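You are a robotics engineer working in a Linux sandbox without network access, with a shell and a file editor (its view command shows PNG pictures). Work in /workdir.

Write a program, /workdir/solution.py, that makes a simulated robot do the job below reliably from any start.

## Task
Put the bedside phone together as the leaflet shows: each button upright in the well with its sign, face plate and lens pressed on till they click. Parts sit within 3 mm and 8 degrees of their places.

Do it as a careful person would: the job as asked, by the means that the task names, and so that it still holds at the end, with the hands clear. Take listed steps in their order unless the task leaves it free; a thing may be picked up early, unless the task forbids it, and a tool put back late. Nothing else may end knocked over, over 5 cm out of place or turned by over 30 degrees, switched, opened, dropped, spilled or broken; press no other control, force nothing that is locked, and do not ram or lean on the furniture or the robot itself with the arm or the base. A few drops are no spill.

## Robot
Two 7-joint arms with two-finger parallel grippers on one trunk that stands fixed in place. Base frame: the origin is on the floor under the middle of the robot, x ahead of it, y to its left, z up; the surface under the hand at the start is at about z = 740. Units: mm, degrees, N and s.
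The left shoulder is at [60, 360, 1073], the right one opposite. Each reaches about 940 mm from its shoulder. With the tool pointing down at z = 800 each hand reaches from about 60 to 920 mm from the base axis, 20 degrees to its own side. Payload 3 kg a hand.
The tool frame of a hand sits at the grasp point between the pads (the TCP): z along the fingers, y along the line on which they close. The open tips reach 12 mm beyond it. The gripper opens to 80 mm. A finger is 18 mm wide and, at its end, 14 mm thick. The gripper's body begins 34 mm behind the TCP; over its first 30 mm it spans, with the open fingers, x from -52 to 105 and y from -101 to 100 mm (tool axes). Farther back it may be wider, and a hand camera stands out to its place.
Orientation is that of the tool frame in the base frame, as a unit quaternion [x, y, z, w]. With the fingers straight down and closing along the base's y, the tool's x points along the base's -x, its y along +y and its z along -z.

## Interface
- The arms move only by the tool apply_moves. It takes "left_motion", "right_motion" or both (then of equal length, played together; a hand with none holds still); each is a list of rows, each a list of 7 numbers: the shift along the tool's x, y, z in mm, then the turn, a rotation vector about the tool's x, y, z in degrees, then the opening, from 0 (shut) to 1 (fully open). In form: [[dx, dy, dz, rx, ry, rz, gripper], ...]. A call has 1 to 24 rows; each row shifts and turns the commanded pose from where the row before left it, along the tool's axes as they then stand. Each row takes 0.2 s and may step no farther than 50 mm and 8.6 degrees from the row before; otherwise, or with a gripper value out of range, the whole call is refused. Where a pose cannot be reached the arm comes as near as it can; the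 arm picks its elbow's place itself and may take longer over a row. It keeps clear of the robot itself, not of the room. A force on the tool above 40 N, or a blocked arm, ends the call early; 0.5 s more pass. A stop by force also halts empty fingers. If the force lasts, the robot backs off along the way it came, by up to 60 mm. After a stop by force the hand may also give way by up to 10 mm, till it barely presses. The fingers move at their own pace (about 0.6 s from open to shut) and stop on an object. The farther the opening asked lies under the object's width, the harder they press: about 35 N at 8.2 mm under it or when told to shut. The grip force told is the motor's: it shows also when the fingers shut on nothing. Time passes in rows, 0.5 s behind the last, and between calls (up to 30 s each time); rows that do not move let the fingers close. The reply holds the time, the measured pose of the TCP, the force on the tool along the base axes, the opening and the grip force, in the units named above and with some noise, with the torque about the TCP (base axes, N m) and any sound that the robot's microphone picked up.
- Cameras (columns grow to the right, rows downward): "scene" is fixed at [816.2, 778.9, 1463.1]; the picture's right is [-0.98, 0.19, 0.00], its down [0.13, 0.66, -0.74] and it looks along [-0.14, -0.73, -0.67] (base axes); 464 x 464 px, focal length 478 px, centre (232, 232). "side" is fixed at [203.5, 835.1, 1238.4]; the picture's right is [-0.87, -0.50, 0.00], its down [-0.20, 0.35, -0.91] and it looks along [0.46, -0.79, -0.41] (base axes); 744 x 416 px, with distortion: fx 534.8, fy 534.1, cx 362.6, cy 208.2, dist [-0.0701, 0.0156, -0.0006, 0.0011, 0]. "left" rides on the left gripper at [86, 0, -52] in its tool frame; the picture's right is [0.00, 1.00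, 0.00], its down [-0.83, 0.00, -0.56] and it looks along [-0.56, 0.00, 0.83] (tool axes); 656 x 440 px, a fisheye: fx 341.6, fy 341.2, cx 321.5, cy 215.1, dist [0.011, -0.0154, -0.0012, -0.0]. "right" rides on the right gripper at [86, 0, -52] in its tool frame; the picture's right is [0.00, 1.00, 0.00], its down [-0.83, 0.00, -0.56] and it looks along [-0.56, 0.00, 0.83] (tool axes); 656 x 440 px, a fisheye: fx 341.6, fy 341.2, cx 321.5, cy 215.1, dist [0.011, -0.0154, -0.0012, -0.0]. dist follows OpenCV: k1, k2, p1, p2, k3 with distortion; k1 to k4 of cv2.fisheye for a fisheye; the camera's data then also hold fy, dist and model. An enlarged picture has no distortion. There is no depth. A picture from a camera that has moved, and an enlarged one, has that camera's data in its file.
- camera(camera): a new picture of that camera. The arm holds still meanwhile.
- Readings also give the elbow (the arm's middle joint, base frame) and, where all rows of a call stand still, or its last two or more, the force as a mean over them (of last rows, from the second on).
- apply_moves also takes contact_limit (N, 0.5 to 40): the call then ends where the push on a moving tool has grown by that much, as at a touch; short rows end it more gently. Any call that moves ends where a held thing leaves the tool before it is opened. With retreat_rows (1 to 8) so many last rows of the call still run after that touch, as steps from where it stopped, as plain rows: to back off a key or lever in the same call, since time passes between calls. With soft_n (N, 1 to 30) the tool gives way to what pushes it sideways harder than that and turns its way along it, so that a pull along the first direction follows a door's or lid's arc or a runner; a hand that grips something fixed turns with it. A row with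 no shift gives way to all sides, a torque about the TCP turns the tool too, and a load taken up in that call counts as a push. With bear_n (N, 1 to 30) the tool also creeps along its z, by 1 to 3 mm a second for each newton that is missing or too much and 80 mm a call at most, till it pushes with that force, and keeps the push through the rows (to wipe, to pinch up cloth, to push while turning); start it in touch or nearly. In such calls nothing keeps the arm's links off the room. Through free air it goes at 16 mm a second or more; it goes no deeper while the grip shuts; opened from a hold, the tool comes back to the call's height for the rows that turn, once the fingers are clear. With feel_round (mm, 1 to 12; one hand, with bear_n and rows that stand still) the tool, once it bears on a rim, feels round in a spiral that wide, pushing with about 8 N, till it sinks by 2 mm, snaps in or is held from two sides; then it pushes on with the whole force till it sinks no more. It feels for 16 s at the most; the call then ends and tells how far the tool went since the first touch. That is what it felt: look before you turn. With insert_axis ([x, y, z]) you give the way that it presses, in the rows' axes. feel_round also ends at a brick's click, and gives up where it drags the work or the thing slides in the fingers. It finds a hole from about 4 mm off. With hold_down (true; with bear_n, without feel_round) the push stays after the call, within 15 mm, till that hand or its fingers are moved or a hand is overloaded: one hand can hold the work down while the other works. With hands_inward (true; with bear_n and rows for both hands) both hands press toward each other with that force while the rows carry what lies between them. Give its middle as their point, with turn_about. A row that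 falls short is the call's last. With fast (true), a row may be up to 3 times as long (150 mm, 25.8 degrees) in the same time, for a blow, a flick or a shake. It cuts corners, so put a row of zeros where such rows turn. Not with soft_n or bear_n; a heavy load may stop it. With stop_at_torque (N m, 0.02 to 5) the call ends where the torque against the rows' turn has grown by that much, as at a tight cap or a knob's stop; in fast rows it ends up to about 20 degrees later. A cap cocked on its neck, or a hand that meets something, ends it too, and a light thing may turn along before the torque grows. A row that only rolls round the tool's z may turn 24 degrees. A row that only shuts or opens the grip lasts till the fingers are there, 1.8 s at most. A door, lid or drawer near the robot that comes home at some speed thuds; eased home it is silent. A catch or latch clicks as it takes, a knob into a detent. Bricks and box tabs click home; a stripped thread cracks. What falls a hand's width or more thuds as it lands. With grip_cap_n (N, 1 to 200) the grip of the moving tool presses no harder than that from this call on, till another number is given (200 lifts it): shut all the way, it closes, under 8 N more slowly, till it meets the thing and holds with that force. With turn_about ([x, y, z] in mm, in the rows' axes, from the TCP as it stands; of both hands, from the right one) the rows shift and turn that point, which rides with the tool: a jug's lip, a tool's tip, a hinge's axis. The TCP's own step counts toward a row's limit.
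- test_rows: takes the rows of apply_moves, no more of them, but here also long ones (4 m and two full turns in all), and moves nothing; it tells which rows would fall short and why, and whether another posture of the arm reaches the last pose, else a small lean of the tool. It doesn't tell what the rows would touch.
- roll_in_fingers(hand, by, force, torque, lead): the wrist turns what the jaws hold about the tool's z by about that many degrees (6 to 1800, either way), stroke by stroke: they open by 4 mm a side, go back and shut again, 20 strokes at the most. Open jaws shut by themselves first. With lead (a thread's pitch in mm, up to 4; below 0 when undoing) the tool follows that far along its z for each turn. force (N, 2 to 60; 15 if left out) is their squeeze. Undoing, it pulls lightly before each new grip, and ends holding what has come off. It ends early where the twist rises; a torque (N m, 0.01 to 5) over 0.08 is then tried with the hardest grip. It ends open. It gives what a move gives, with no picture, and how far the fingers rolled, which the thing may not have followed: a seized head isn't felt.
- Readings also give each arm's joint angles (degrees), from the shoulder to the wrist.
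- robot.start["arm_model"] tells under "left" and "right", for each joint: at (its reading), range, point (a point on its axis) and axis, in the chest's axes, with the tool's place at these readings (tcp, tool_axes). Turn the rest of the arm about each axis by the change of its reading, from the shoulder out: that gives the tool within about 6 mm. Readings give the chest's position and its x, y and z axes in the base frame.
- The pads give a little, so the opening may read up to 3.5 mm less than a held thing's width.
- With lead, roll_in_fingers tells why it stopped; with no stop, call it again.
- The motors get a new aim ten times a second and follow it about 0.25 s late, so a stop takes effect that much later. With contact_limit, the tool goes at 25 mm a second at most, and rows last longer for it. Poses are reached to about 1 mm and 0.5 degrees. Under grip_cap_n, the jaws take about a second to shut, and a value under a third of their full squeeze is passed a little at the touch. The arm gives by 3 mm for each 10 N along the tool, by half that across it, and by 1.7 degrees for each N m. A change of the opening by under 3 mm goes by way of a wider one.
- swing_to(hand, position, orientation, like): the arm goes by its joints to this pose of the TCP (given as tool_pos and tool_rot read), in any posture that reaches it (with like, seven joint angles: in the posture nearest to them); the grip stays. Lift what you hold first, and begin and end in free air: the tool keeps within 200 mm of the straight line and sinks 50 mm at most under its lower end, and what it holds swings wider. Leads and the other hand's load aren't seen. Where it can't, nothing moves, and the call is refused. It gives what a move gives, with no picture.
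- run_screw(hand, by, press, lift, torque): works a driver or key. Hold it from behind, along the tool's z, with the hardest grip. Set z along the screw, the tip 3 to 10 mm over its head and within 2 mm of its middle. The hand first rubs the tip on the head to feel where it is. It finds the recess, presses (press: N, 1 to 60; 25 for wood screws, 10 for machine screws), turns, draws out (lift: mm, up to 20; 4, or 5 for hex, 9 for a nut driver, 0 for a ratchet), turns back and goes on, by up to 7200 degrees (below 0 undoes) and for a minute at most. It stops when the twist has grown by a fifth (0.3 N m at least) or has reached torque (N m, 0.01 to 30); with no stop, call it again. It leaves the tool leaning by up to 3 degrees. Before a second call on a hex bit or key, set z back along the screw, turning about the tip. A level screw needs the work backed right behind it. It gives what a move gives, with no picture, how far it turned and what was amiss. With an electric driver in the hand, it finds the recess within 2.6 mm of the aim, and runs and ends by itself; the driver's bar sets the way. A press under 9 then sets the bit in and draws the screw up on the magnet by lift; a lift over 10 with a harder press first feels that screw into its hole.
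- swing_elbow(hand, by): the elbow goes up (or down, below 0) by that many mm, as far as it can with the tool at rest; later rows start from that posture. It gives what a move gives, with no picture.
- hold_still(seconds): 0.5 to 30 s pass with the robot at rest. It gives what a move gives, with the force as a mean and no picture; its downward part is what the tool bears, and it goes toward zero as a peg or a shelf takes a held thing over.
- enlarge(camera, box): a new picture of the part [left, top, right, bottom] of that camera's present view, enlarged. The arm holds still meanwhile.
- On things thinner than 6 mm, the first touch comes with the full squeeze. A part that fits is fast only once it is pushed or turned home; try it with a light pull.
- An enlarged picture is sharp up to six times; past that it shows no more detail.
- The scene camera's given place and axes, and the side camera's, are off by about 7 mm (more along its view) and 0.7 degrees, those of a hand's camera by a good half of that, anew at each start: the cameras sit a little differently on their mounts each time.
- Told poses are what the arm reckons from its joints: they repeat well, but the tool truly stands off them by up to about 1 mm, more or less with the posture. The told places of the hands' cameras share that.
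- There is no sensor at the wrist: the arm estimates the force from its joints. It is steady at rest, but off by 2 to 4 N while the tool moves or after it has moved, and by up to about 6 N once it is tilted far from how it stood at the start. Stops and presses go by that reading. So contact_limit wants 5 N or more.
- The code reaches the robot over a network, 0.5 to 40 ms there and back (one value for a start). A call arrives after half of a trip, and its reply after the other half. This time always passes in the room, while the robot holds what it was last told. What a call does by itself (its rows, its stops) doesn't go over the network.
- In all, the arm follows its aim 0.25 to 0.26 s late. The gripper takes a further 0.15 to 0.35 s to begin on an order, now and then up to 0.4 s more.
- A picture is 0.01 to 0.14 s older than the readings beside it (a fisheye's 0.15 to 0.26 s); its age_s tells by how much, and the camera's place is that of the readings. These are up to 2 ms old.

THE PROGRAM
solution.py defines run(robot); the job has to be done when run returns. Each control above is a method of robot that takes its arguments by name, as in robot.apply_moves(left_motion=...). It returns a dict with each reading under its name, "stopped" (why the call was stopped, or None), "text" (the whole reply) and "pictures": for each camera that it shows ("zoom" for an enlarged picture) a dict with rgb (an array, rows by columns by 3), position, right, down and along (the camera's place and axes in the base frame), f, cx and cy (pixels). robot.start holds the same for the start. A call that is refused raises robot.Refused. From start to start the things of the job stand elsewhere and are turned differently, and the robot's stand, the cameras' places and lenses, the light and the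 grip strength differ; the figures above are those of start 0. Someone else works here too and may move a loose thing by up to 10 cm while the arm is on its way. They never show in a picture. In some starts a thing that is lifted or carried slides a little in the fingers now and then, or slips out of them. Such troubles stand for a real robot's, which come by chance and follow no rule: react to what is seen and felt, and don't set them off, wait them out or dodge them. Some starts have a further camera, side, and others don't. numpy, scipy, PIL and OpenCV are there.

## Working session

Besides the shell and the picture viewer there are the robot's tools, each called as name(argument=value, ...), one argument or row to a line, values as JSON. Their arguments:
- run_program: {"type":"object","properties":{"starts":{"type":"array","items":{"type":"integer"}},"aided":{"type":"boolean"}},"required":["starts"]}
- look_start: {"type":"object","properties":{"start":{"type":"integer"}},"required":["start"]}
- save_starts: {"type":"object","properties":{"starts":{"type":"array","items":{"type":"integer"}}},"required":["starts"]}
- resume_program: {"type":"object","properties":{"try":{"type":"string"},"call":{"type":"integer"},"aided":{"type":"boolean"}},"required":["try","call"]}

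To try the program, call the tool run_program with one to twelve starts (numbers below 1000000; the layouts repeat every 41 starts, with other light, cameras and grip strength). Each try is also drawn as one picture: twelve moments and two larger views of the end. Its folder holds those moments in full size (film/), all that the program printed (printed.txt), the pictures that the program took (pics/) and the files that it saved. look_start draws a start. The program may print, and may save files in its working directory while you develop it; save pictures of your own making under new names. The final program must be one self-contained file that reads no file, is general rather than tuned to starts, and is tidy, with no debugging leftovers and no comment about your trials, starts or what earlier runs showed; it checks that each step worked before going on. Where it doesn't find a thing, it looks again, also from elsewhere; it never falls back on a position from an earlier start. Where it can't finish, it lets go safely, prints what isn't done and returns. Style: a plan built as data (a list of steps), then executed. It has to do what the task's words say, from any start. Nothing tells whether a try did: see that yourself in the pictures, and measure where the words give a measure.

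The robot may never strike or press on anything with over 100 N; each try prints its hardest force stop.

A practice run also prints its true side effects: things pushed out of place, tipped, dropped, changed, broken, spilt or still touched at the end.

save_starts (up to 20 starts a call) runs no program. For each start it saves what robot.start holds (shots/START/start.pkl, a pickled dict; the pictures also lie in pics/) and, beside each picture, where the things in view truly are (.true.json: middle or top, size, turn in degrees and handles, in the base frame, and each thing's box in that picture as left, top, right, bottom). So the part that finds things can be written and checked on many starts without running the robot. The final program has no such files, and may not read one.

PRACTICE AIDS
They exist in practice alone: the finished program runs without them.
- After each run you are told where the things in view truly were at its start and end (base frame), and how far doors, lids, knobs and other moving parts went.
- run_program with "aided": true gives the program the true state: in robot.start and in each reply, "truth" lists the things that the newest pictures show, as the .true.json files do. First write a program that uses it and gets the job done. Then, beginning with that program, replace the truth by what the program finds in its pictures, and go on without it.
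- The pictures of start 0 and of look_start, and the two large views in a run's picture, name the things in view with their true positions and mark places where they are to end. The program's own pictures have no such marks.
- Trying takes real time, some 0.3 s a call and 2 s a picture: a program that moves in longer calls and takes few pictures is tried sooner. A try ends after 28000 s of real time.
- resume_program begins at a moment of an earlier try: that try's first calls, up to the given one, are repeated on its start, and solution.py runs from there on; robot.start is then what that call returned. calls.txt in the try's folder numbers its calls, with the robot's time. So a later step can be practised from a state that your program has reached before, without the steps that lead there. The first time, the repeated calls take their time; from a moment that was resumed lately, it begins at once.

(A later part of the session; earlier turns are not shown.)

View /workdir/runs/037_start128/film.png

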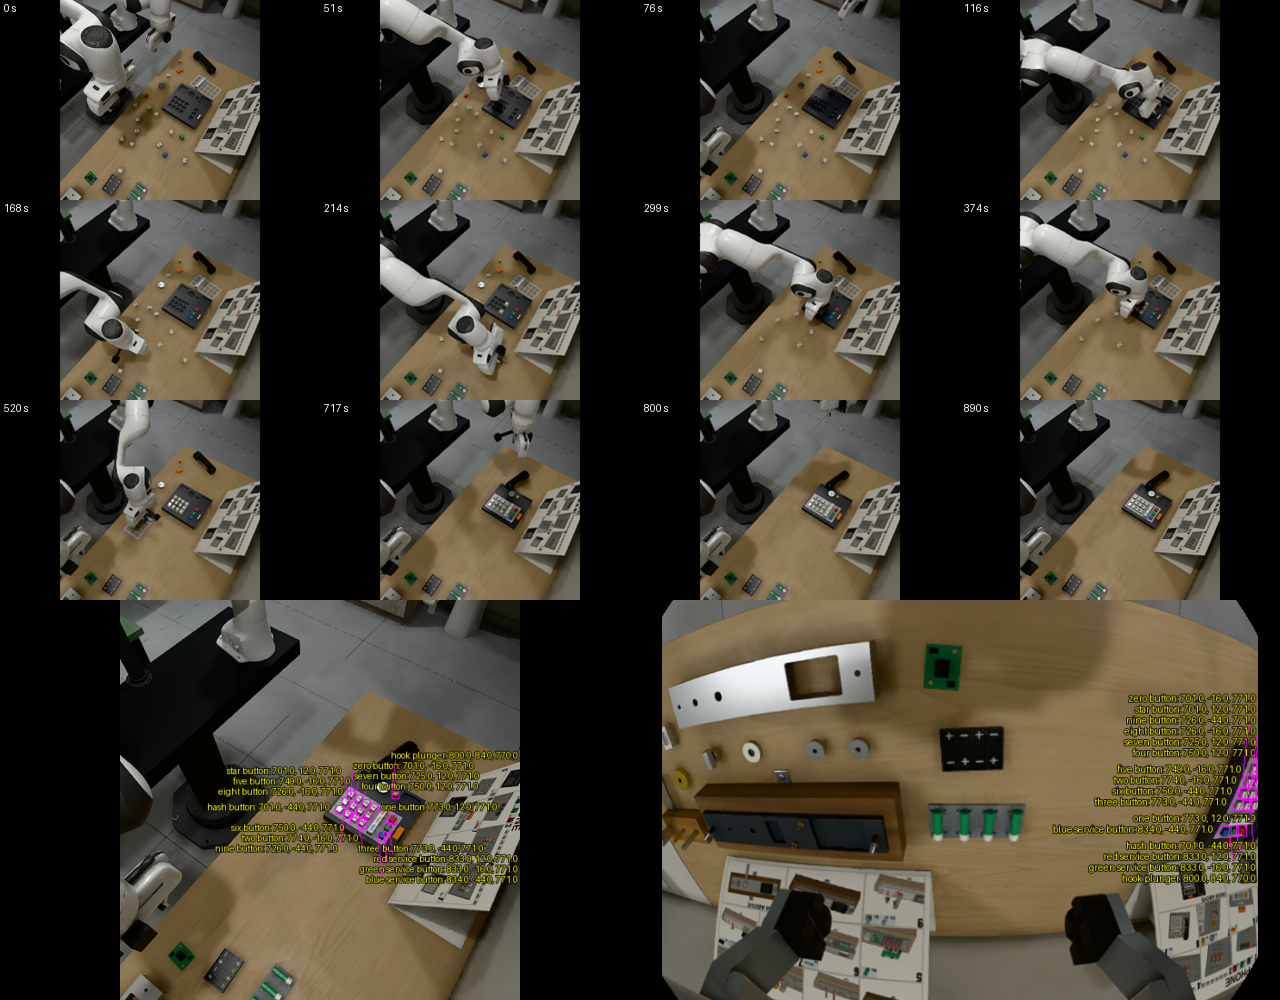

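```bash
cd /workdir; cat src/00_head.py src/10_geometry.py src/20_kit.py src/25_parts.py src/30_views.py
```

```text
"""Puts the bedside phone together as its leaflet shows."""

import contextlib
import functools
import itertools
from dataclasses import dataclass, replace
from typing import NamedTuple

import cv2
import numpy as np
from numpy.linalg import inv, norm
from scipy import ndimage
from scipy.optimize import least_squares
from scipy.spatial import KDTree
from scipy.spatial.transform import Rotation

UP = np.array([0.0, 0.0, 1.0])


class Setback(Exception):
    """Something didn't go as meant; the step may be tried again."""


# ---------------------------------------------------------------- geometry

def frame(position=(0, 0, 0), yaw=0.0, pitch=0.0, roll=0.0):
    """A 4 x 4 pose from a position and turns (degrees) about z, the new y and the new x."""
    pose = np.eye(4)
    pose[:3, :3] = Rotation.from_euler("ZYX", [yaw, pitch, roll], degrees=True).as_matrix()
    pose[:3, 3] = position
    return pose


def nudge(step):
    """A pose from a shift (mm) and a rotation vector (degrees)."""
    pose = np.eye(4)
    pose[:3, :3] = cv2.Rodrigues(np.radians(np.asarray(step[3:6], float)))[0]
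    pose[:3, 3] = step[:3]
    return pose


def step_of(pose):
    """The shift and rotation vector of a pose."""
    return np.r_[pose[:3, 3], Rotation.from_matrix(pose[:3, :3]).as_rotvec(degrees=True)]


def shifted(pose, x=0.0, y=0.0, z=0.0):
    """The pose moved along the axes of the robot's base."""
    moved = pose.copy()
    moved[:3, 3] += (x, y, z)
    return moved


def swivelled(pose, yaw):
    """The pose turned about the upright through its origin."""
    return frame(pose[:3, 3], yaw) @ shifted(pose, *-pose[:3, 3])


def carry(pose, points):
    return np.asarray(points, float) @ pose[:3, :3].T + pose[:3, 3]


def heading(pose):
    return np.degrees(np.arctan2(pose[1, 0], pose[0, 0]))


def lean(pose):
    return np.degrees(np.arccos(np.clip(pose[2, 2], -1, 1)))


def wrap(angle, period=360.0):
    return (angle + period / 2) % period - period / 2


def unit(vectors):
    return vectors / (norm(vectors, axis=-1, keepdims=True) + 1e-12)


def ring(length, width, radius, z, x=0.0, y=0.0, inset=0.0):
    """The corners of a level rectangle with rounded corners, anticlockwise."""
    pieces = 0 if radius == 0 else 2 if radius < 3 else 8
    corners = []
    for quarter, (sx, sy) in enumerate(((1, 1), (-1, 1), (-1, -1), (1, -1))):
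        for angle in np.radians(90 * quarter + np.linspace(0, 90, pieces + 1)):
            corners.append((x + sx * (length / 2 - radius) + (radius - inset) * np.cos(angle),
                            y + sy * (width / 2 - radius) + (radius - inset) * np.sin(angle), z))
    corners = np.array(corners)
    return corners[norm(corners - np.roll(corners, 1, 0), axis=1) > 1e-6]


class Solid:
    """A convex body: rings of equally many corners, stacked from the bottom up."""

    def __init__(self, *rings):
        self.rings = np.array(rings)
        along = np.roll(self.rings, -1, 1) - self.rings
        self.sides = unit(np.cross(along[:-1], np.diff(self.rings, axis=0)))
        self.normals = np.vstack([self.sides.reshape(-1, 3), -UP, UP])
        anchors = np.vstack([self.rings[:-1].reshape(-1, 3), self.rings[0, 0], self.rings[-1, 0]])
        self.offsets = (self.normals * anchors).sum(1)

    def edges(self):
        """Each edge as its two ends and the normals of its two faces."""
        levels, count = self.rings.shape[:2]
        faces = np.concatenate([[[-UP] * count], self.sides, [[UP] * count]])
        for level, k in itertools.product(range(levels), range(count)):
            corner = self.rings[level, k]
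            yield corner, self.rings[level, (k + 1) % count], faces[level, k], faces[level + 1, k]
            if level + 1 < levels:
                yield corner, self.rings[level + 1, k], self.sides[level, k - 1], self.sides[level, k]

    def distance(self, points):
        return (points @ self.normals.T - self.offsets).max(-1)

    def hides(self, points, eye, margin):
        """Which points the body, grown by the margin, hides from the eye."""
        room = self.offsets + margin - points @ self.normals.T
        rate = (eye - points) @ self.normals.T
        crossing = room / np.where(np.abs(rate) < 1e-9, 1e-9, rate)
        enters = np.where(rate <= -1e-9, crossing, 0).max(1).clip(0)
        leaves = np.where(rate > -1e-9, crossing, 1).min(1).clip(None, 1)
        return enters < leaves


def block(length, width, radius, low, high, bevel=0.0, x=0.0, y=0.0, undercut=0.0):
    """An upright prism with rounded corners, a bevel at its top and an undercut at its foot."""
    insets = {low: undercut, low + undercut: 0, high - bevel: 0, high: bevel}
    return Solid(*(ring(length, width, radius, z, x, y, inset) for z, inset in insets.items()))


class Shape:
    """Solids and the rims of openings, with points spread along all their edges."""

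    def __init__(self, solids, rims=(), spacing=1.0):
        self.solids, self.rims, self.spacing = solids, rims, spacing
        self.corners = np.vstack([solid.rings.reshape(-1, 3) for solid in solids])
        self.middle = (self.corners.min(0) + self.corners.max(0)) / 2
        self.size = np.ptp(self.corners, axis=0)
        edges = [edge for solid in solids for edge in solid.edges()]
        edges += [(a, b, UP, -UP) for rim in rims for a, b in zip(rim, np.roll(rim, -1, 0))]
        rows = []
        for a, b, one, other in edges:
            count = max(1, round(norm(b - a) / spacing))
            rows += [(a + (b - a) * (k + 0.5) / count, unit(b - a), one, other) for k in range(count)]
        self.points, self.tangents, self.one_face, self.other_face = np.transpose(rows, (1, 0, 2))
        self.sharp = (self.one_face * self.other_face).sum(1) < np.where(np.abs(self.tangents[:, 2]) < 0.1, 0.8, 0.3)

    def distance(self, pose, points):
        local = carry(inv(pose), points)
        return np.min([solid.distance(local) for solid in self.solids], axis=0)

    def hides(self, pose, points, eye, margin):
        back = inv(pose)
        points, eye = carry(back, points), carry(back, eye)
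        return np.any([solid.hides(points, eye, margin) for solid in self.solids], axis=0)

    def outline(self, pose, view, screens=()):
        """Points and directions, in the shape's own frame, of the edges that a view shows."""
        sight = carry(inv(pose), view.eye) - self.points
        one, other = (sight * self.one_face).sum(1) > 0, (sight * self.other_face).sum(1) > 0
        index = np.flatnonzero((one != other) | (one & self.sharp))
        index = index[view.shows(carry(pose, self.points[index]))]
        for shape, place, margin in [(self, pose, -0.03), *screens]:
            index = index[~shape.hides(place, carry(pose, self.points[index]), view.eye, margin)]
        return self.points[index], self.tangents[index]


def bottom(shape, pose):
    return carry(pose, shape.corners)[:, 2].min()


def resting(shape, pose, table):
    """The pose raised or lowered till the shape rests on the table."""
    return shifted(pose, z=table - min(bottom(shape, pose), pose[2, 3]))


def span_of(shape, pose, margin):
    """Points that take in a shape and a margin round it."""
    return carry(pose, shape.corners + margin * unit(shape.corners - shape.middle))


# ---------------------------------------------------------------- the kit
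# Every part has its origin in the middle of its underside, x toward the top of the phone and z up.

DECK = 30.0
WELL_FLOOR = 20.0
KEY_ROWS = {58: ("red", "green", "blue"), -2: "123", -26: "456", -50: "789", -74: "*0#"}
# The outer wells of a row are filled first, while the fingers still have room beside them.
WELLS = {signs[column]: (x, -8 - 28 * column) for x, signs in KEY_ROWS.items() for column in (0, 2, 1)}
PLATE_PLACE = (-9, -36)
CRADLE_Y = 64

BASE = Shape([block(206, 200, 0, 0, DECK), block(7.4, 30, 1.1, DECK, DECK + 6.3, 0.7, 90.4, -36)],
             [ring(19, 23, 1, DECK, *well) for well in WELLS.values()]
             + [ring(54.4, 54.4, 7.2, DECK, 68, CRADLE_Y), ring(50.4, 46.4, 7.2, DECK, -68, CRADLE_Y),
                ring(13, 13, 1, DECK, 25, CRADLE_Y), ring(37.4, 37.4, 18.7, DECK, -14, CRADLE_Y)], 2.0)
HOLLOWS = Shape([Solid(rim - 12 * UP, rim + 12 * UP) for rim in BASE.rims], spacing=30.0)
BUTTON = Shape([block(18, 22, 1.2, 1.2, 9.5), block(15, 19, 2, 9.5, 22.1, 1.4)])
PLATE = Shape([block(170, 100, 0, 0, 3), block(16, 90, 1.8, 3, 17.4, 1.4, 37)],
              [ring(16.9, 20.9, 2, 3, x - PLATE_PLACE[0], y - PLATE_PLACE[1]) for x, y in WELLS.values()], 2.0)
LENS = Shape([block(14.8, 37.8, 0, 0, 11.8)])
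SOUNDER = Shape([block(36, 36, 18, 1.2, 20, 1)])
PLUNGER = Shape([block(12, 12, 1.4, 1.2, 25, 1.2)])
HANDSET = Shape([block(51.6, 51.6, 12, 0, 23.7, x=68, undercut=3), block(47.6, 43.6, 12, 0, 23.7, x=-68, undercut=3),
                 block(180, 38, 14.5, 24, 40, 5)], spacing=2.0)
LEAFLET = Shape([Solid(ring(0.5, 426, 0, 0), ring(0.5, 426, 0, 267, 142))], spacing=4.0)
EASEL = Shape([Solid(ring(170, 440, 0, 0, 82), ring(10, 440, 0, 275, 148))], spacing=30.0)


@dataclass(frozen=True, eq=False)
class Kind:
    """How parts of one shape are handled."""

    shape: Shape
    period: float    # the turn (degrees) after which the shape looks the same
    handle: tuple    # the middle of the top of what the fingers take
    depth: float     # how far the fingertips reach down from there
    widths: dict     # its width between the fingers, by the hand's yaw to it
    entry: float     # how far above its seat it begins to go in
    drop: float = 0  # how far above its seat it may be let go
    nip: float = 0   # a lesser depth, for seats beside which the fingers have no room
    side: int = 90   # how far it leans when it lies on its side

    @property
    def large(self):
        return self.shape.size[0] > 100


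KEY = Kind(BUTTON, 180, (0, 0, 22.1), 9.5, {0: 19, 90: 15}, 10, 7, 5.5, 97)
SHEET = Kind(PLATE, 360, (37, 0, 17.4), 9, {90: 16}, 12.1, 6)
CAP = Kind(LENS, 180, (0, 0, 11.8), 8, {0: 37.8}, 6.3)
DISC = Kind(SOUNDER, 30, (0, 0, 20), 8, dict.fromkeys(range(0, 180, 30), 36), 10)
PEG = Kind(PLUNGER, 90, (0, 0, 25), 9, {0: 12, 90: 12}, 12)
RECEIVER = Kind(HANDSET, 360, (4, 0, 40), 22, {0: 38}, 7.5)
EARPIECE = Kind(Shape([block(51.6, 51.6, 12, 0, 22, x=68)]), 90, (68, 0, 22), 18, {}, 0)


@dataclass(eq=False)
class Part:
    """One part of the kit and what is known of it."""

    name: str
    kind: Kind
    seat: tuple                # its place on the base
    period: float              # the turn (degrees) after which it is right again
    paint: str = "grey"
    pose: np.ndarray = None    # where it was last seen
    trail: list = None         # if it is lost: the poses that it last had
    seated: bool = False

    @property
    def shape(self):
        return self.kind.shape

    @property
    def seats(self):
        return [frame(self.seat, yaw) for yaw in range(0, 360, self.period)]

    @property
    def lost_at(self):
        return np.mean([carry(pose, self.shape.middle) for pose in self.trail], axis=0)

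    def lose(self, *trail):
        self.pose, self.trail, self.seated = None, trail, False


def kit():
    parts = [Part(sign, KEY, (*well, WELL_FLOOR), 360 if sign.isdigit() else 180, sign if sign.isalpha() else "grey")
             for sign, well in WELLS.items()]
    parts += [Part("face plate", SHEET, (*PLATE_PLACE, DECK), 360),
              Part("lens", CAP, (90.4, -36, DECK), 180, "orange"),
              Part("sounder", DISC, (-14, CRADLE_Y, 20), 30),
              Part("plunger", PEG, (25, CRADLE_Y, 18), 90, "yellow"),
              Part("handset", RECEIVER, (0, CRADLE_Y, 22.5), 360)]
    return {part.name: part for part in parts}


@functools.lru_cache(maxsize=2)
def assembly(*parts):
    """The base with parts in their seats, as one shape."""
    pieces = [(BASE, (0, 0, 0))] + [(part.shape, part.seat) for part in parts]
    return Shape([Solid(*solid.rings + seat) for shape, seat in pieces for solid in shape.solids],
                 [rim + seat for shape, seat in pieces for rim in shape.rims], 2.0)


# ---------------------------------------------------------------- pictures

class View:
    """A hand camera's picture, with the pose of the camera corrected for its mount."""

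    def __init__(self, picture, mount=np.zeros(7)):
        self.rgb = np.asarray(picture["rgb"], np.float32)
        self.told_focal = np.array([picture["f"], picture.get("fy", picture["f"])], float)
        self.centre = np.array([picture["cx"], picture["cy"]], float)
        self.fisheye = picture["dist"] if picture.get("model") == "fisheye" else None
        axes = np.column_stack([picture["right"], picture["down"], picture["along"]])
        self.told = frame(picture["position"])
        self.told[:3, :3] = Rotation.from_matrix(axes).as_matrix()
        self.tones = cv2.GaussianBlur(16 * np.sqrt(self.rgb + 8), (0, 0), 1.0)
        self.set_mount(mount)

    def set_mount(self, mount):
        """mount: the camera's shift and turn off its told pose, and the error of its focal length in per cent."""
        self.pose = self.told @ nudge(mount)
        self.focal = self.told_focal * (1 + mount[6] / 100)
        self.eye = self.pose[:3, 3]

    def project(self, points):
        local = (np.asarray(points, float) - self.eye) @ self.pose[:3, :3]
        if self.fisheye is None:
            return local[..., :2] / np.maximum(local[..., 2:], 1e-3) * self.focal + self.centre
        radius = norm(local[..., :2], axis=-1, keepdims=True) + 1e-9
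        angle = np.minimum(np.arctan2(radius, local[..., 2:]), 1.5)
        bent = angle * np.polyval([*self.fisheye[::-1], 1], angle ** 2)
        return local[..., :2] / radius * bent * self.focal + self.centre

    def shows(self, points, border=4):
        pixels = self.project(points)
        return ((pixels > border) & (pixels < np.array(self.rgb.shape[1::-1]) - 1 - border)).all(-1)

    def slide(self, points, z):
        """The points moved along their lines of sight to a height."""
        return self.eye + (points - self.eye) * (z - self.eye[2]) / (points[..., 2:] - self.eye[2])

    def colours(self, points):
        return sample(self.rgb, self.project(points))


def sample(image, pixels):
    """The image at a table of pixel positions."""
    pixels = np.asarray(pixels, np.float32)
    table = pixels.reshape(len(pixels), -1, 2)
    values = cv2.remap(image, table, None, cv2.INTER_LINEAR, borderMode=cv2.BORDER_REPLICATE)
    return values.reshape(pixels.shape[:-1] + image.shape[2:])


def grid(length, width, pitch, z=0.0):
    """Points of a level rectangle, laid out as seen from above with x upward."""
    xs, ys = (pitch * ((round(side / pitch) - 1) / 2 - np.arange(round(side / pitch))) for side in (length, width))
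    return np.stack(np.broadcast_arrays(xs[:, None], ys[None, :], z), -1)


class EdgeScan:
    """How strongly a picture changes across each expected edge, within a reach (mm) to both sides."""

    def __init__(self, view, shape, pose, reach, screens=()):
        self.view = view
        self.points, tangents = shape.outline(pose, view, screens)
        self.count = len(self.points)
        if not self.count:
            return
        world = carry(pose, self.points)
        self.pixels = view.project(world)
        along = view.project(world + tangents @ pose[:3, :3].T) - self.pixels
        self.across = unit(along[:, ::-1] * (1, -1))
        self.scale = np.median(view.focal[0] / norm(world - view.eye, axis=1))
        pitch = max(0.75, reach * self.scale / 30)
        steps = int(np.ceil(reach * self.scale / pitch)) + 3
        offsets = np.arange(-steps, steps + 1) * pitch
        lines = self.pixels[:, None] + offsets[None, :, None] * self.across[:, None]
        tones = np.mean([sample(view.tones, lines + side * shape.spacing * along[:, None])
                         for side in np.linspace(-0.45, 0.45, 7)], axis=0)
        slope = norm(ndimage.gaussian_filter1d(tones, 1.0, axis=1, order=1), axis=2)
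        grain = max(np.percentile(slope, 30), 0.1)
        before, here, after = slope[:, :-2], slope[:, 1:-1], slope[:, 2:]
        crest = (here >= before) & (here > after)
        fine = np.where(crest, (before - after) / (2 * (before - 2 * here + after) - 1e-9), 0)
        self.offsets = (offsets[1:-1] + fine * pitch) / self.scale
        self.strength = crest * here ** 2 / (here ** 2 + min(4 * grain, 4.0) ** 2)
        self.strength *= (here / (ndimage.maximum_filter1d(here, 9, axis=1) + 1e-9)) ** 2

    def shift(self, pose):
        """How far (mm) a pose puts each point across its edge."""
        return ((self.view.project(carry(pose, self.points)) - self.pixels) * self.across).sum(1) / self.scale

    def match(self, pose, blur):
        """For each point: the offset of the picture's edge near it, and the trust in that."""
        blur = max(blur, 0.7 / self.scale)
        weights = self.strength * np.exp(-0.5 * ((self.offsets - self.shift(pose)[:, None]) / blur) ** 2)
        favour = weights ** 2 + 1e-12
        return (favour * self.offsets).sum(1) / favour.sum(1), weights.max(1)


class Found(NamedTuple):
    pose: np.ndarray
    share: float


FLAT = (50, 50, 0, 0, 0, 50)
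INDEPENDENT_EDGES = 14


def fit(view, shape, pose, freedom=FLAT, reach=2.0, screens=(), expected=None, pivot=None, others=()):
    """Moves a shape onto its edges in a view and any others. Returns the pose and the share of edges that were met.

    freedom: how far it may plausibly be from the expected pose, along (mm) and about (degrees) the axes of
    the pivot. That is a frame on the shape, level and in its middle unless one is given.
    """
    freedom = np.array(freedom, float)
    free = np.flatnonzero(freedom)
    pivot = inv(pose) @ frame(carry(pose, shape.middle), heading(pose)) if pivot is None else pivot
    home, back = inv((pose if expected is None else expected) @ pivot), inv(pivot)
    probes = [pivot @ nudge(0.01 * np.eye(6)[axis]) @ back for axis in free]
    for span, blurs in ((2 * reach, np.geomspace(reach / 2, 0.25, 9)), (1.0, (0.25, 0.2, 0.15, 0.12))):
        scans = [EdgeScan(each, shape, pose, span, screens) for each in (view, *others)]
        if min(scan.count for scan in scans) < 10:
            return Found(pose, 0.0)
        for blur in blurs:
            stiffness = np.diag(freedom[free] ** -2)
            pull = -stiffness @ step_of(home @ pose @ pivot)[free]
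            for scan in scans:
                now = scan.shift(pose)
                target, trust = scan.match(pose, blur)
                slopes = np.column_stack([(scan.shift(pose @ probe) - now) / 0.01 for probe in probes])
                weighted = slopes.T * trust / (trust.sum() + 1) * INDEPENDENT_EDGES / (0.2 + blur / 2) ** 2
                stiffness += weighted @ slopes
                pull += weighted @ (target - now)
            step = np.zeros(6)
            step[free] = np.linalg.solve(stiffness, pull)
            pose = pose @ pivot @ nudge(step) @ back
    return Found(pose, np.mean([scan.match(pose, 0.25)[1].mean() for scan in scans]))


def best(fits):
    return max(fits, key=lambda found: found.share, default=Found(None, 0.0))
```

```bash
cd /workdir; cat src/35_finding.py src/40_arm.py
```

```text
# ---------------------------------------------------------------- finding things

def edge_maps(view, scale, pitch):
    """For eight directions: how clearly an edge runs across it near each pixel of a reduced picture."""
    zoom = min(1.0, 2.0 / (scale * pitch))
    tones = cv2.resize(view.tones, None, fx=zoom, fy=zoom, interpolation=cv2.INTER_AREA)
    du, dv = (cv2.Sobel(tones, cv2.CV_32F, *order, scale=1 / 8) for order in ((1, 0), (0, 1)))
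    slopes = np.array([norm(du * np.cos(a) + dv * np.sin(a), axis=2) for a in np.arange(8) * np.pi / 8])
    slopes = np.clip(slopes - 1.5 * np.roll(slopes, 4, axis=0), 0, None)
    return ndimage.maximum_filter(slopes / (slopes + 2.5), (1, 2, 2)), zoom


def search(view, shape, poses, radius, pitch=1.0, keep=3, screens=(), freedom=FLAT):
    """Tries the poses at level shifts within a radius, and returns fits of the likeliest."""
    scale = view.focal[0] / norm(carry(poses[0], shape.middle) - view.eye)
    maps, zoom = edge_maps(view, scale, pitch)
    shifts = grid(2 * radius + pitch, 2 * radius + pitch, pitch).reshape(-1, 3)
    trials = []
    for pose in poses:
        points, tangents = shape.outline(pose, view, screens)
        if len(points) < 20:
            continue
        skip = 1 + len(points) // 250
        world, tangents = carry(pose, points[::skip]), tangents[::skip] @ pose[:3, :3].T
        along = view.project(world + tangents) - view.project(world)
        bins = np.round(np.arctan2(along[:, 0], -along[:, 1]) * 8 / np.pi).astype(int) % 8
        pixels = (view.project(world + shifts[:, None]) * zoom).astype(int).clip(0, np.array(maps.shape[:0:-1]) - 1)
        scores = maps[bins, pixels[..., 1], pixels[..., 0]].mean(1)
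        trials.append((scores.max(), shifted(pose, *shifts[scores.argmax()])))
    trials.sort(key=lambda trial: -trial[0])
    return [fit(view, shape, pose, freedom, 1.5 * pitch, screens) for _, pose in trials[:keep]]


def blobs(mask, points, least, most):
    """The points of each patch of a mask whose area (mm2) lies between two bounds."""
    labels, count = ndimage.label(mask)
    areas = np.bincount(labels.ravel(), minlength=count + 1) * norm(points[0, 0] - points[0, 1]) ** 2
    return [points[labels == label] for label in range(1, count + 1) if least <= areas[label] <= most]


def box_of(points):
    """The pose (x along the longer side), length and width of the rectangle round level points."""
    middle, (length, width), angle = cv2.minAreaRect(points[:, :2].astype(np.float32))
    return frame((*middle, points[0, 2]), angle + 90 * (width > length)), max(length, width), min(length, width)


def spot_base(view, table):
    """Rough poses of dark squares of the base's size, the likeliest first."""
    points = grid(900, 1300, 4, table + DECK) + (750, 0, 0)
    red = np.log(view.colours(points)[..., 0] + 5)
    seen = view.shows(points)
    found = []
    for darker in (0.5, 0.8):
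        dark = ndimage.binary_closing(seen & (red < np.percentile(red[seen], 70) - darker), iterations=2)
        for patch in blobs(ndimage.binary_opening(dark, np.ones((25, 25))), points, 25000, 70000):
            pose, length, width = box_of(patch)
            found.append((abs(length - 220) + abs(width - 210), frame((*pose[:2, 3], table), wrap(heading(pose), 90))))
    return [pose for _, pose in sorted(found, key=lambda item: item[0])]


LOOSE = (10, 10, 10, 2, 2, 5)


def find_base(view, rough, radius):
    """The fit of the bare base near a rough pose, in a view that may be off in height too."""
    starts = [found.pose for rise in range(-12, 13, 6) for found in
              search(view, BASE, [rough @ frame((0, 0, rise), turn) for turn in range(-4, 5, 2)], radius, 2.5, 1)]
    return best(fit(view, BASE, fit(view, BASE, start, LOOSE, 4.0).pose, LOOSE, 1.5) for start in starts)


def calibrate(sightings, landmarks=()):
    """The camera's mount and the base's pose that agree best with what the camera saw.

    sightings: (view, fitted pose of the base); landmarks: (view, shape, fitted pose, known pose).
    """
    seen = [(view, BASE, pose, None) for view, pose in sightings] + list(landmarks)
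    scans = [EdgeScan(view, shape, pose, 1.0) for view, shape, pose, _ in seen]
    matches = [(*scan.match(pose, 0.25), known) for scan, (_, _, pose, known) in zip(scans, seen)]
    level = frame(sightings[0][1][:3, 3], heading(sightings[0][1]))
    spread = np.array([5, 5, 5, 0.5, 0.5, 0.5, 1, 30, 30, 30, 0.1, 0.1, 5])

    def errors(unknown):
        misses = []
        for scan, (target, trust, known) in zip(scans, matches):
            scan.view.set_mount(unknown[:7])
            misses.append((scan.shift(level @ nudge(unknown[7:]) if known is None else known) - target) * trust)
        return np.concatenate(misses + [10 * unknown / spread])

    solved = least_squares(errors, np.zeros(13), method="lm").x
    return solved[:7], level @ frame(solved[7:10], solved[12])


# ---------------------------------------------------------------- the arms
# A hand's pose is its tool frame turned over: z points up the fingers, x away from the camera.

TURN_OVER = np.diag([-1.0, 1.0, -1.0, 1.0])
UPPER_ARM, FOREARM, FOREARM_BEND = 326.6, 392.8, 12.1
LEAST_SPAN, EASY_SPANS = 205.0, (280.0, 705.0)
WRIST_OFFSET, HAND_LENGTH = 88.0, 207.0
ROLL_MIDDLE, ROLL_RANGE = 45.0, 164.0
FULL_OPENING = 80.0
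TIP = 12.2
MAX_ROWS = 24
HAND_BODY = Shape([Solid(ring(46, 202, 0, 34), ring(62, 206, 0, 125)), block(26, 70, 0, 58, 102, x=41),
                   Solid(ring(8, 30, 0, 44, -96), ring(40, 30, 0, 60, -92), ring(40, 30, 0, 85, -92)),
                   block(110, 110, 0, 110, 300)], spacing=8.0)
PADS = Shape([Solid(*(ring(width, thick, 0, z, 0, side * (FULL_OPENING + thick) / 2)
                      for width, thick, z in ((11.2, 9, -TIP), (17.5, 9, -9.1), (17.5, 8.6, 5.8))))
              for side in (-1, 1)], spacing=0.25)


@functools.lru_cache(maxsize=None)
def fingers(opening):
    solids = []
    for side in (-1, 1):
        y = side * (opening / 2 + 7)
        solids.append(block(18, 14, 0, -TIP, 7, y=y))
        solids.append(Solid(ring(18, 9, 0, 7, 0, y + 5 * side), ring(22, 14, 0, 34, 0, y + 16 * side)))
    return Shape(solids, spacing=3.0)


HAND_POINTS = np.vstack([HAND_BODY.points[::3], fingers(80).corners])


class Arm:
    """One arm with its gripper and hand camera."""

    def __init__(self, robot, name):
        self.robot, self.name, self.reply = robot, name, robot.start
        self.side = 1 if name == "left" else -1
        self.shoulder = np.add(robot.start["chest position"], robot.start["arm_model"][name]["point"][0])
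        self.aim, self.grip = self.pose, FULL_OPENING
        self.mount = np.zeros(7)
        self.finder = View(robot.start["pictures"][name])
        self.camera = inv(self.pose) @ self.finder.told
        self.base, self.parked = None, False
        self.clicked = False
        self.trail, self.barred = [], []

    @property
    def pose(self):
        tool = frame(self.reply[self.name + "_tool_pos"])
        tool[:3, :3] = Rotation.from_quat(self.reply[self.name + "_tool_rot"]).as_matrix()
        return tool @ TURN_OVER

    @property
    def opening(self):
        return self.reply[self.name + "_opening"]

    @property
    def screen(self):
        return fingers(round(self.opening)), self.pose, 1.0

    @property
    def twisted(self):
        """Whether the shoulder has turned over, which leaves its joints little room."""
        return np.abs(self.reply[self.name + "_joint angles"])[[0, 2]].max() > 95

    def reset(self):
        """Draws the empty hand back to its own side and swings the arm into its usual posture."""
        home = frame((540, self.side * 400, 1020))
        aside = shifted(self.aim, *60 * unit((home - self.aim)[:2, 3]), max(0, 950 - self.aim[2, 3]))
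        self.move((aside, 30), (home, 44))
        with contextlib.suppress(Setback):
            self.reply = self.ask("swing_to", hand=self.name, position=home[:3, 3].tolist(), orientation=[0, 1, 0, 0],
                                  like=[0, 0, 0, 130, 0, 55, 0])
            self.aim = self.pose
        LOG("reset", self.twisted)

    def misses(self, goal, tolerance):
        return norm((self.pose - goal)[:3, 3]) > tolerance

    def check_arrival(self, goal, tolerance):
        """Remembers a pose that the arm fell short of, so that it isn't chosen again."""
        if self.misses(goal, tolerance):
            self.barred.append(goal)
            raise Setback(f"the {self.name} hand didn't get where it was sent")

    def stretch(self, pose):
        """The shoulder as seen from the wrist: in the hand's axes, how far across them, and how far in all."""
        back = (self.shoulder - pose[:3, 3]) @ pose[:3, :3] - HAND_LENGTH * UP
        out = norm(back[:2]) - WRIST_OFFSET
        return back, out, np.hypot(out, back[2])

    def strain(self, pose):
        """0 for a comfortable pose, more near the arm's limits, infinite beyond them."""
        back, out, span = self.stretch(pose)
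        barred = any(norm(step_of(inv(other) @ pose) * (1, 1, 1, 5, 5, 5)) < 40 for other in self.barred)
        if barred or not LEAST_SPAN < span < UPPER_ARM + FOREARM:
            return np.inf
        corner = np.arccos((FOREARM ** 2 + span ** 2 - UPPER_ARM ** 2) / (2 * FOREARM * span))
        bend = np.degrees(np.arctan2(out, back[2]) - corner) - FOREARM_BEND
        roll = wrap(np.degrees(np.arctan2(-back[1], -back[0])) - self.side * ROLL_MIDDLE)
        sway = np.degrees(np.arcsin(abs(unit(np.cross(pose[:3, 3] - self.shoulder, pose[:3, 2]))[2])))
        room = np.array([(UPPER_ARM + FOREARM - 2 - span) / 30, (span - LEAST_SPAN) / 80, (bend - 5) / 20,
                         (ROLL_RANGE - 10 - sway / 2 - abs(roll)) / 15, (50 - sway) / 40])
        return np.inf if room.min() < 0 else (np.clip(1 - room, 0, 1) ** 2).sum()

    def angles(self, pose):
        """Yaw, pitch and roll of a pose, the yaw unwound to where the wrist can turn."""
        angles = Rotation.from_matrix(pose[:3, :3]).as_euler("ZYX", degrees=True)
        away = pose[:3, 3] - self.shoulder
        middle = np.degrees(np.arctan2(away[1], away[0])) - self.side * ROLL_MIDDLE
        return np.r_[middle + wrap(angles[0] - middle), angles[1:]]

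    def way(self, start, end, stride, turn=8.0):
        """Poses from start to end, a stride (mm) and a turn (degrees) apart, kept within easy reach."""
        first, last = (np.r_[pose[:3, 3], self.angles(pose)] for pose in (start, end))
        count = int(np.ceil(max(1, norm((last - first)[:3]) / stride, norm((last - first)[3:]) / turn)))
        poses = [frame(stop[:3], *stop[3:]) for stop in np.linspace(first, last, count + 1)[1:]]
        spans = *EASY_SPANS, self.stretch(start)[2], self.stretch(end)[2]
        for pose, _ in itertools.product(poses, range(12)):
            span = self.stretch(pose)[2]
            inward = unit((self.shoulder - carry(pose, HAND_LENGTH * UP)) * (1, 1, 0))
            pose[:3, 3] += (span - np.clip(span, min(spans) - 0.5, max(spans) + 0.5)) * inward
        if max(norm((b - a)[:3, 3]) for a, b in zip([start] + poses, poses)) > 1.1 * stride:
            return self.way(start, end, stride, turn * 0.7)
        return poses

    def ask(self, control, **arguments):
        """Uses one of the robot's controls and listens for a click."""
        try:
            reply = getattr(self.robot, control)(**arguments)
        except self.robot.Refused as refusal:
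            raise Setback(str(refusal)) from refusal
        self.clicked |= any(sound in str(reply.get("heard")) for sound in ("snap", "click"))
        return reply

    def move(self, *legs, rest=2, **options):
        """Goes through legs, each a pose and a stride per row. Returns why it stopped early, or None."""
        poses = [self.aim]
        for pose, stride in legs:
            poses += [] if np.allclose(pose, poses[-1]) else self.way(poses[-1], pose, stride)
        poses += [poses[-1]] * rest
        for first in range(0, len(poses) - 1, MAX_ROWS):
            piece = poses[first:first + MAX_ROWS + 1]
            rows = [[*step_of(TURN_OVER @ inv(a) @ b @ TURN_OVER).round(4).tolist(), self.grip / FULL_OPENING]
                    for a, b in zip(piece, piece[1:])]
            self.reply = self.ask("apply_moves", **{self.name + "_motion": rows}, **options)
            self.aim = piece[-1]
            if self.reply["stopped"] or self.misses(self.aim, 10):
                break
        self.trail = poses[:np.argmin([norm(step_of(inv(pose) @ self.pose)) for pose in poses])] + [self.pose]
        miss = step_of(inv(self.aim) @ self.pose)
        lost = self.reply["stopped"] or norm(miss[:3]) > 4
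        self.aim = self.aim @ nudge(miss if lost else miss / 2)
        return self.reply["stopped"]

        self.grip = min(opening, FULL_OPENING)
        self.move(rest=3)

    def picture(self):
        return View(self.ask("camera", camera=self.name)["pictures"][self.name], self.mount)

    def close_up(self, points):
        """An enlarged picture that takes in the points as far as the camera sees them."""
        self.finder.told = self.pose @ self.camera
        self.finder.set_mount(self.mount)
        size = np.array(self.finder.rgb.shape[1::-1])
        pixels = np.clip(self.finder.project(points), 0, size)
        half = np.maximum(np.ptp(pixels, axis=0) / 2, 40)
        middle = np.clip((pixels.min(0) + pixels.max(0)) / 2, half, size - half)
        box = np.r_[middle - half, middle + half].round().astype(int).tolist()
        return View(self.ask("enlarge", camera=self.name, box=box)["pictures"]["zoom"], self.mount)

    def viewpoint(self, target, distance, slant=10.0, yaw=0.0):
        """A pose that looks at the target at a slant from upright, or from as near to there as the arm reaches."""
        forward = carry(frame(yaw=yaw), (1, 0, 0))
        eye = target + distance * (np.cos(np.radians(slant)) * UP - np.sin(np.radians(slant)) * forward)
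        outward = unit((target - self.shoulder) * (1, 1, 0))
        for shift in sorted(range(-400, 200, 20), key=abs):
            sight = target - eye - shift * outward
            pitch = np.clip(25 - np.degrees(np.arctan2(sight @ forward, -sight[2])), -25, 35)
            pose = frame(eye + shift * outward, yaw, pitch) @ frame(-self.camera[:3, 3])
            if self.strain(pose) < 0.5:
                return pose
        return None


def around(point, radius):
    """Points that span a ball."""
    return point + radius * np.vstack([np.eye(3), -np.eye(3), unit(ring(2, 2, 0, 0))])
```

```bash
cd /workdir; cat src/50_bench.py
```

```text
# ---------------------------------------------------------------- the bench
# A place is a part's pose in the frame of the phone's base. Each arm keeps its own pose of the base,
# as its camera sees it. An angle of view is a distance, a slant from upright and a yaw.

TABLE_GUESS = 740.0
TILES = ((-130, 0), (-130, 320), (90, 320), (-130, -320), (90, -320))
ANGLES = ((420, 10, 0), (380, 28, -35), (400, 20, 50))
CLOSE_ANGLES = ((260, 28, -35), (260, 25, 40), (260, 25, -110), (260, 5, 0))
CALIBRATION_ANGLES = ((300, 20, 0), (260, 25, -100), (260, 0, -175), (210, 45, -20))
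IN_SEAT = (1, 1, 1, 1, 1, 2)
JITTER = grid(4.5, 4.5, 1.5).reshape(-1, 3)


def is_seat(place):
    return place[2, 3] > 15 and lean(place) < 0.01


class Bench:
    """What is known of the table and the things on it, and the ways to move over it and look at it."""

    def __init__(self, robot):
        self.arms = [Arm(robot, name) for name in ("left", "right")]
        self.parts = kit()
        self.base = self.leaflet = None
        self.maps = []
        self.unnamed = []
        self.strangers = np.empty((0, 3))

    @property
    def phone(self):
        return assembly(*(part for part in self.parts.values() if part.seated))

    def stands(self, pose):
        """Whether a pose is upright on the table."""
        return lean(pose) < 5 and abs(pose[2, 3] - self.base[2, 3]) < 5

    def loose(self, but=None):
        """(shape, pose) of all parts that are known to lie about."""
        return self.unnamed + [(part.shape, part.pose) for part in self.parts.values()
                               if part is not but and part.pose is not None and not part.seated]

    def bodies(self, base, but=None):
        """(shape, pose) of the base, then of all parts whose places are known."""
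        seated = [part for part in self.parts.values() if part.seated and part is not but]
        return [(BASE, base)] + [(part.shape, base @ frame(part.seat)) for part in seated] + self.loose(but)

    def screens(self, arm, but=None):
        """What may hide edges from an arm's camera."""
        return [arm.screen] + [(shape, pose, -0.3 if shape is BASE else 1) for shape, pose in self.bodies(arm.base, but)]

    def clearance(self, shape, pose, base, but=None):
        """About how far a shape stays from the table and from all that stands on it."""
        points = carry(pose, shape.points)
        gaps = [points[:, 2].min() - base[2, 3], EASEL.distance(self.leaflet, points).min()]
        for other, place in self.bodies(base, but):
            if shape.distance(pose, carry(place, other.middle)) < norm(other.size) / 2 + 10:
                gaps += [other.distance(place, points).min(), shape.distance(pose, carry(place, other.corners)).min()]
        return min(gaps)

    def cramped(self, hand):
        """Whether a hand would be too near the stand of either arm."""
        offsets = np.vstack([carry(hand, HAND_BODY.points) - arm.shoulder for arm in self.arms])
        return np.any((norm(offsets[:, :2], axis=1) < 90) & (np.abs(offsets[:, 2] + 100) < 200))

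    def on_table(self, points):
        return np.any([chart.marks(chart.table, points) for chart in self.maps], axis=0).all()

    # ---- moving

    def park(self, arm):
        if not arm.parked:
            self.travel(arm, frame((630, arm.side * 540, 1045)), alone=False)
            arm.parked = True

    def travel(self, arm, goal, load=None, alone=True, first=True):
        """Takes a hand up, over all things and round the leaflet to a goal. load: the points of what it holds."""
        if alone:
            self.park(self.arms[arm is self.arms[0]])
        arm.parked = False
        points = HAND_POINTS if load is None else np.vstack([HAND_POINTS, load])
        table = TABLE_GUESS if self.base is None else self.base[2, 3]
        floor = table + (75 if load is None else 54 + np.ptp(load) / 12)
        ends = [shifted(pose, z=max(0, floor - carry(pose, points)[:, 2].min())) for pose in (arm.aim, goal)]
        stops = ends
        for limit in (60, 0, -60, -120) if self.base is not None else ():
            path = [pose for a, b in zip(stops, stops[1:]) for pose in arm.way(a, b, 30)]
            gaps = [EASEL.distance(self.leaflet, carry(pose, points)).min() for pose in ends + path]
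            if min(gaps) >= min(15, gaps[0] - 2, gaps[1] - 2):
                break
            stops = [ends[0], *(shifted(end, x=min(0, self.base[0, 3] + limit - end[0, 3])) for end in ends), ends[1]]
        pace = 44 if load is None else 25
        trouble = arm.move((stops[0], pace / 2), *((stop, pace) for stop in stops[1:]), (goal, pace / 2))
        if first and load is None and (arm.twisted or arm.misses(goal, 10) and not trouble):
            arm.reset()
            self.travel(arm, goal, alone=alone, first=False)
        elif trouble:
            raise Setback(trouble)
        arm.check_arrival(goal, 10)

    def look_from(self, arms, target, distance, slant, yaw):
        """Takes the camera that is best placed to look at a target. Returns its arm."""
        for arm in sorted(arms, key=lambda arm: norm(target - arm.shoulder) + 150 * arm.parked):
            pose = arm.viewpoint(target, distance, slant, yaw * arm.side)
            if pose is None or self.cramped(pose):
                continue
            if EASEL.distance(self.leaflet, carry(pose, HAND_POINTS)).min() > 15:
                arm.grip = FULL_OPENING
                self.travel(arm, pose)
                return arm
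        return None

    # ---- getting to know the base and the cameras

    def find_base(self):
        for arm, place, pitch in ((self.arms[0], (520, 80, 1110), 5), (self.arms[1], (500, -80, 1150), 0),
                                  (self.arms[0], (420, 200, 1200), 5)):
            self.travel(arm, frame(place, 0, pitch))
            for rough in spot_base(arm.picture(), TABLE_GUESS):
                base, share = find_base(arm.close_up(carry(rough, ring(280, 280, 0, DECK))), rough, 35)
                if share > 0.55:
                    self.base = frame(base[:3, 3], heading(base))
                    self.leaflet = self.base @ frame((BASE.size[0] / 2, 0, 0))
                    return
        raise Setback("the base wasn't found")

    def calibrate(self, name):
        """Finds how a hand's camera is mounted, from the base seen from several sides and from the hand's own pads."""
        arm, = (arm for arm in self.arms if arm.name == name)
        sightings, base = [], self.base
        for angle in CALIBRATION_ANGLES:
            if self.look_from([arm], carry(base, (0, 0, DECK)), *angle):
                view = arm.close_up(carry(base, ring(240, 240, 0, DECK)))
                seen, share = find_base(view, base, 12 if sightings else 25)
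                if share > 0.5:
                    arm.mount, base = calibrate(sightings := sightings + [(view, seen)])
                    sightings = [(view, fit(view, BASE, base, LOOSE, 1.5).pose) for view, _ in sightings]
        if len(sightings) < 2:
            raise Setback(f"the {name} camera doesn't see the base")
        self.travel(arm, base @ frame((-130, 0, 150)))
        view = arm.close_up(carry(arm.pose, 1.15 * PADS.corners))
        shifts = itertools.product((-2, 0, 2), (-2, 0, 2), range(-8, 9, 2))
        pads, share = best(fit(view, PADS, shifted(arm.pose, *shift), (5, 5, 5, 1, 0, 1), 3.0) for shift in shifts)
        arm.mount, arm.base = calibrate(sightings, [(view, PADS, pads, arm.pose)] if share > 0.3 else [])
        LOG("cal", len(sightings), share, arm.base[:3, 3])
        self.base = arm.base

    def find_leaflet(self):
        """Finds the leaflet behind the base. Till then the hands keep off all that lies behind the base."""
        for angle in ((470, 30, 0), (450, 20, -25), (430, 40, 20)):
            if arm := self.look_from(self.arms, carry(self.base, (150, 0, 20)), *angle):
                rough = arm.base @ frame((150, 0, 0))
                view = arm.close_up(carry(rough, ring(200, 680, 0, 40, 30)))
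                found = best(search(view, LEAFLET, [rough @ frame(yaw=yaw) for yaw in range(-10, 11)], 140, 3,
                                    screens=[(BASE, arm.base, 1), (fingers(80), arm.pose, 5)]))
                LOG("leaflet", found.share, step_of(inv(arm.base) @ found.pose)[[0, 1, 5]])
                if found.share > 0.5:
                    self.leaflet = found.pose
                    return

    def follow_base(self, arm, seen, place=np.eye(4)):
        """Takes over where an arm sees the base round a place, if that has moved."""
        before, now = arm.base @ place, seen @ place
        shift = frame((*now[:2, 3], 0), heading(now)) @ inv(frame((*before[:2, 3], 0), heading(before)))
        if norm((now - before)[:2, 3]) > 1.7 or abs(heading(shift)) > 1:
            LOG("follow", step_of(inv(arm.base) @ shift @ arm.base)[[0, 1, 5]])
            for holder in (self, *self.arms):
                holder.base = shift @ holder.base

    def check_base(self):
        """Looks whether the base has moved, and follows it."""
        for angle in (CALIBRATION_ANGLES[0], *ANGLES[1:]):
            if arm := self.look_from(self.arms, carry(self.base, (0, 0, DECK)), *angle):
                view = arm.close_up(carry(arm.base, ring(340, 340, 0, DECK)))
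                for radius, pitch, turns in ((16, 2, range(-4, 5)), (120, 4, range(-30, 31, 2))):
                    poses = [arm.base @ frame(yaw=turn) for turn in turns]
                    found = best(search(view, self.phone, poses, radius, pitch, 2, [arm.screen], (50, 50, 2, 0, 0, 9)))
                    LOG("rebase", found.share)
                    if found.share > 0.45:
                        self.follow_base(arm, found.pose)
                        return

    # ---- finding the parts

    def missing(self):
        return [part for part in self.parts.values() if part.pose is None]

    def forget_unnamed(self, points):
        self.unnamed = [(shape, pose) for shape, pose in self.unnamed if shape.distance(pose, points).min() > 5]

    def note_small(self, arm, point, screens):
        """Looks closely at a point on the table and enters the part that stands there. Returns whether one does."""
        view = arm.close_up(around(point, 40))
        kind, (pose, share) = small_part_at(view, point, arm.base[2, 3], screens)
        if share < 0.5:
            return False
        name, pose = name_of(view, kind, pose)
        LOG("note", name, share)
        self.forget_unnamed(carry(pose, kind.shape.middle))
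        if name is None or self.parts[name].seated or share < 0.6:
            self.unnamed.append((kind.shape, pose))
            return False
        self.parts[name].pose = pose
        return True

    def note_large(self, arm, view, part, rough, screens):
        """Enters a large part if it lies on the table near a rough pose and it is clear which way round."""
        middle = view.slide(rough[:3, 3], arm.base[2, 3] + part.shape.middle[2])
        rolls = (0, 180, 90, -90, 108, -108) if part.kind is RECEIVER and part.trail else (0,)
        poses = (frame(middle, heading(rough), 0, roll) @ frame(-part.shape.middle) for roll in rolls)
        ends = max((large_part_at(view, part.shape, resting(part.shape, pose, arm.base[2, 3]), screens) for pose in poses),
                   key=lambda fits: best(fits).share)
        if best(ends).share > 0.3:
            close = arm.close_up(span_of(part.shape, best(ends).pose, 25))
            found, reverse = large_part_at(close, part.shape, best(ends).pose, screens)
            lead = found.share - reverse.share
            LOG("large", ends[0].share, ends[1].share, found.share, reverse.share)
            clear = lead > max(0.01, 0.08 - abs(ends[0].share - ends[1].share) / 2)
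            if found.share > 0.38 and clear and close.shows(carry(found.pose, part.shape.corners)).all():
                part.pose = found.pose
                self.forget_unnamed(carry(found.pose, part.shape.points))

    def scan(self, middle, angle, thorough):
        """Enters the parts that stand on the table round a point. Returns the spots that it couldn't tell."""
        arm = self.look_from(self.arms, middle, *angle)
        if arm is None:
            return []
        table = arm.base[2, 3]
        view = arm.close_up(middle + ring(380, 400, 60, 0) * angle[0] / 420)
        screens = [(BASE, arm.base, 3), (fingers(80), arm.pose, 3), (EASEL, self.leaflet, 0)]
        chart = TableMap(view, np.r_[middle[:2], table], 250, screens)
        self.maps.append(chart)
        for part in self.missing():
            for rough in chart.slabs(part.shape, part.kind is RECEIVER) if part.kind.large else ():
                if part.pose is None:
                    self.note_large(arm, view, part, rough, screens)
        untold = []
        for point, radius, length in sorted(chart.spots(), key=lambda spot: spot[2]):
            known = any(part.shape.distance(part.pose, view.slide(point, carry(part.pose, part.shape.middle)[2])) < 8
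                        for part in self.parts.values() if part.pose is not None)
            likely = radius > 4 and length < 48
            wanted = any(not part.kind.large for part in self.missing())
            if wanted and not known and (likely or thorough) and view.shows(around(point, 15)).all():
                if not self.note_small(arm, point, screens) and likely:
                    untold.append(point)
        return untold

    def survey(self):
        """Looks over the whole table, from other sides too while parts are missing."""
        for turn, angle in enumerate(ANGLES):
            for _, pose in list(self.unnamed):
                if self.missing():
                    self.scan(pose[:3, 3], (260, *angle[1:]), False)
            for tile in TILES:
                if self.missing() or len(self.maps) < len(TILES):
                    self.scan(carry(self.base, (*tile, 0)), angle, turn == 2)

    def note_strangers(self):
        """Enters what else stands on the table, as tall as it may be, so that the hands keep off it."""
        points = np.vstack([self.strangers] + [chart.strangers(self.bodies(self.base)) for chart in self.maps])
        points = points[~np.any([chart.marks(chart.bare, points) for chart in self.maps], axis=0)]
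        self.strangers = np.vstack([points + rise * UP for rise in (3, 23, 43)])

    def enter(self, arm, part, pose):
        """Enters where an arm sees a part, and whether that is in its seat."""
        misses = [step_of(inv(arm.base @ seat) @ pose) for seat in part.seats]
        part.pose, part.seated = pose, any(norm(miss[:3]) < 3.5 and norm(miss[3:]) < 5 for miss in misses)

    def check_place(self, arm, part, place):
        """Looks whether a part rests at a place, and enters it there or as lost."""
        expected, screens = arm.base @ place, self.screens(arm, part)
        view, freedom = arm.close_up(span_of(part.shape, expected, 25)), IN_SEAT if is_seat(place) else FLAT
        pose, share = best(fit(view, part.shape, shifted(expected, *shift), freedom, 2.0, screens) for shift in JITTER)
        LOG("seat", part, arm, view, (pose, share), expected)
        part.lose(expected)
        if share > (0.42 if part.kind.large else 0.6):
            self.enter(arm, part, pose)

    def look_round(self, part, poses, radius):
        """Looks from two sides for a fallen part near some poses, and enters it if it is there."""
        region = np.vstack([span_of(part.shape, pose, radius + 10) for pose in poses[::1 + len(poses) // 40]])
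        arms, views = self.arms, []
        for distance, *angle in CLOSE_ANGLES:
            if len(views) < 2 and (arm := self.look_from(arms, region.mean(0), distance + 80 * part.kind.large, *angle)):
                arms, views = [arm], views + [arm.close_up(region)]
        if len(views) < 2:
            return
        arm, screens = arms[0], self.screens(arms[0])[1:]
        found = best(each for each in locate(*views, part.shape, poses, radius, screens)
                     if not buried(part.shape, inv(arm.base) @ each.pose))
        likely = found
        if not part.kind.large and BASE.distance(arm.base, region.mean(0) - 10 * UP) > 5:
            likely = lying_at(*views, part.kind, region.mean(0), arm.base[2, 3], screens)
        elif part.kind is KEY:
            likely = tipped_at(*views, region.mean(0), arm.base, screens)
        found = likely if likely.share > found.share - 0.1 else found
        LOG("fallen", part, views, arm, *found, poses)
        if found.share > 0.49 and (named := name_of(views[0], part.kind, found.pose))[0] in (part.name, None):
            self.enter(arm, part, named[1])

    def find_fallen(self, part, angle, spots):
        """Looks for a part that may lie anyhow: on the base, under the way it was carried, or at spots on the table."""
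        if part.kind.large:
            self.look_round(part, landings(part, self.base[2, 3]), 20)
            return
        if BASE.distance(self.base, part.lost_at) < 150 and (
                arm := self.look_from(self.arms, carry(self.base, (0, 0, DECK)), 300, angle[1] - 8, angle[2])):
            view = arm.close_up(carry(arm.base, ring(240, 240, 0, DECK)))
            lamp = LENS, arm.base @ frame(self.parts["lens"].seat)
            spots = spots + spots_on_base(view, arm.base, part.paint, [lamp, *self.bodies(arm.base)[1:]])
        for point in sorted(spots, key=lambda spot: norm(spot - part.lost_at))[:4]:
            if part.pose is None:
                self.forget_unnamed(point)
                self.look_round(part, tumbles(part.kind, point), 12)

    def find(self, part):
        """Looks for a part in its seat, then round where it was lost, then everywhere."""
        seat = carry(self.base, part.seat)
        for angle in ANGLES if part.trail else ():
            if part.pose is None and norm(part.trail[-1][:2, 3] - seat[:2]) < 30:
                if arm := self.look_from(self.arms, seat, 260, *angle[1:]):
                    self.check_place(arm, part, frame(part.seat))
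            if part.pose is None:
                spots = self.scan(np.r_[part.lost_at[:2], self.base[2, 3]], angle, angle is not ANGLES[0])
                if part.pose is None:
                    self.find_fallen(part, angle, spots)
        if part.pose is None:
            self.survey()
        if part.pose is None:
            raise Setback("it wasn't found")
```

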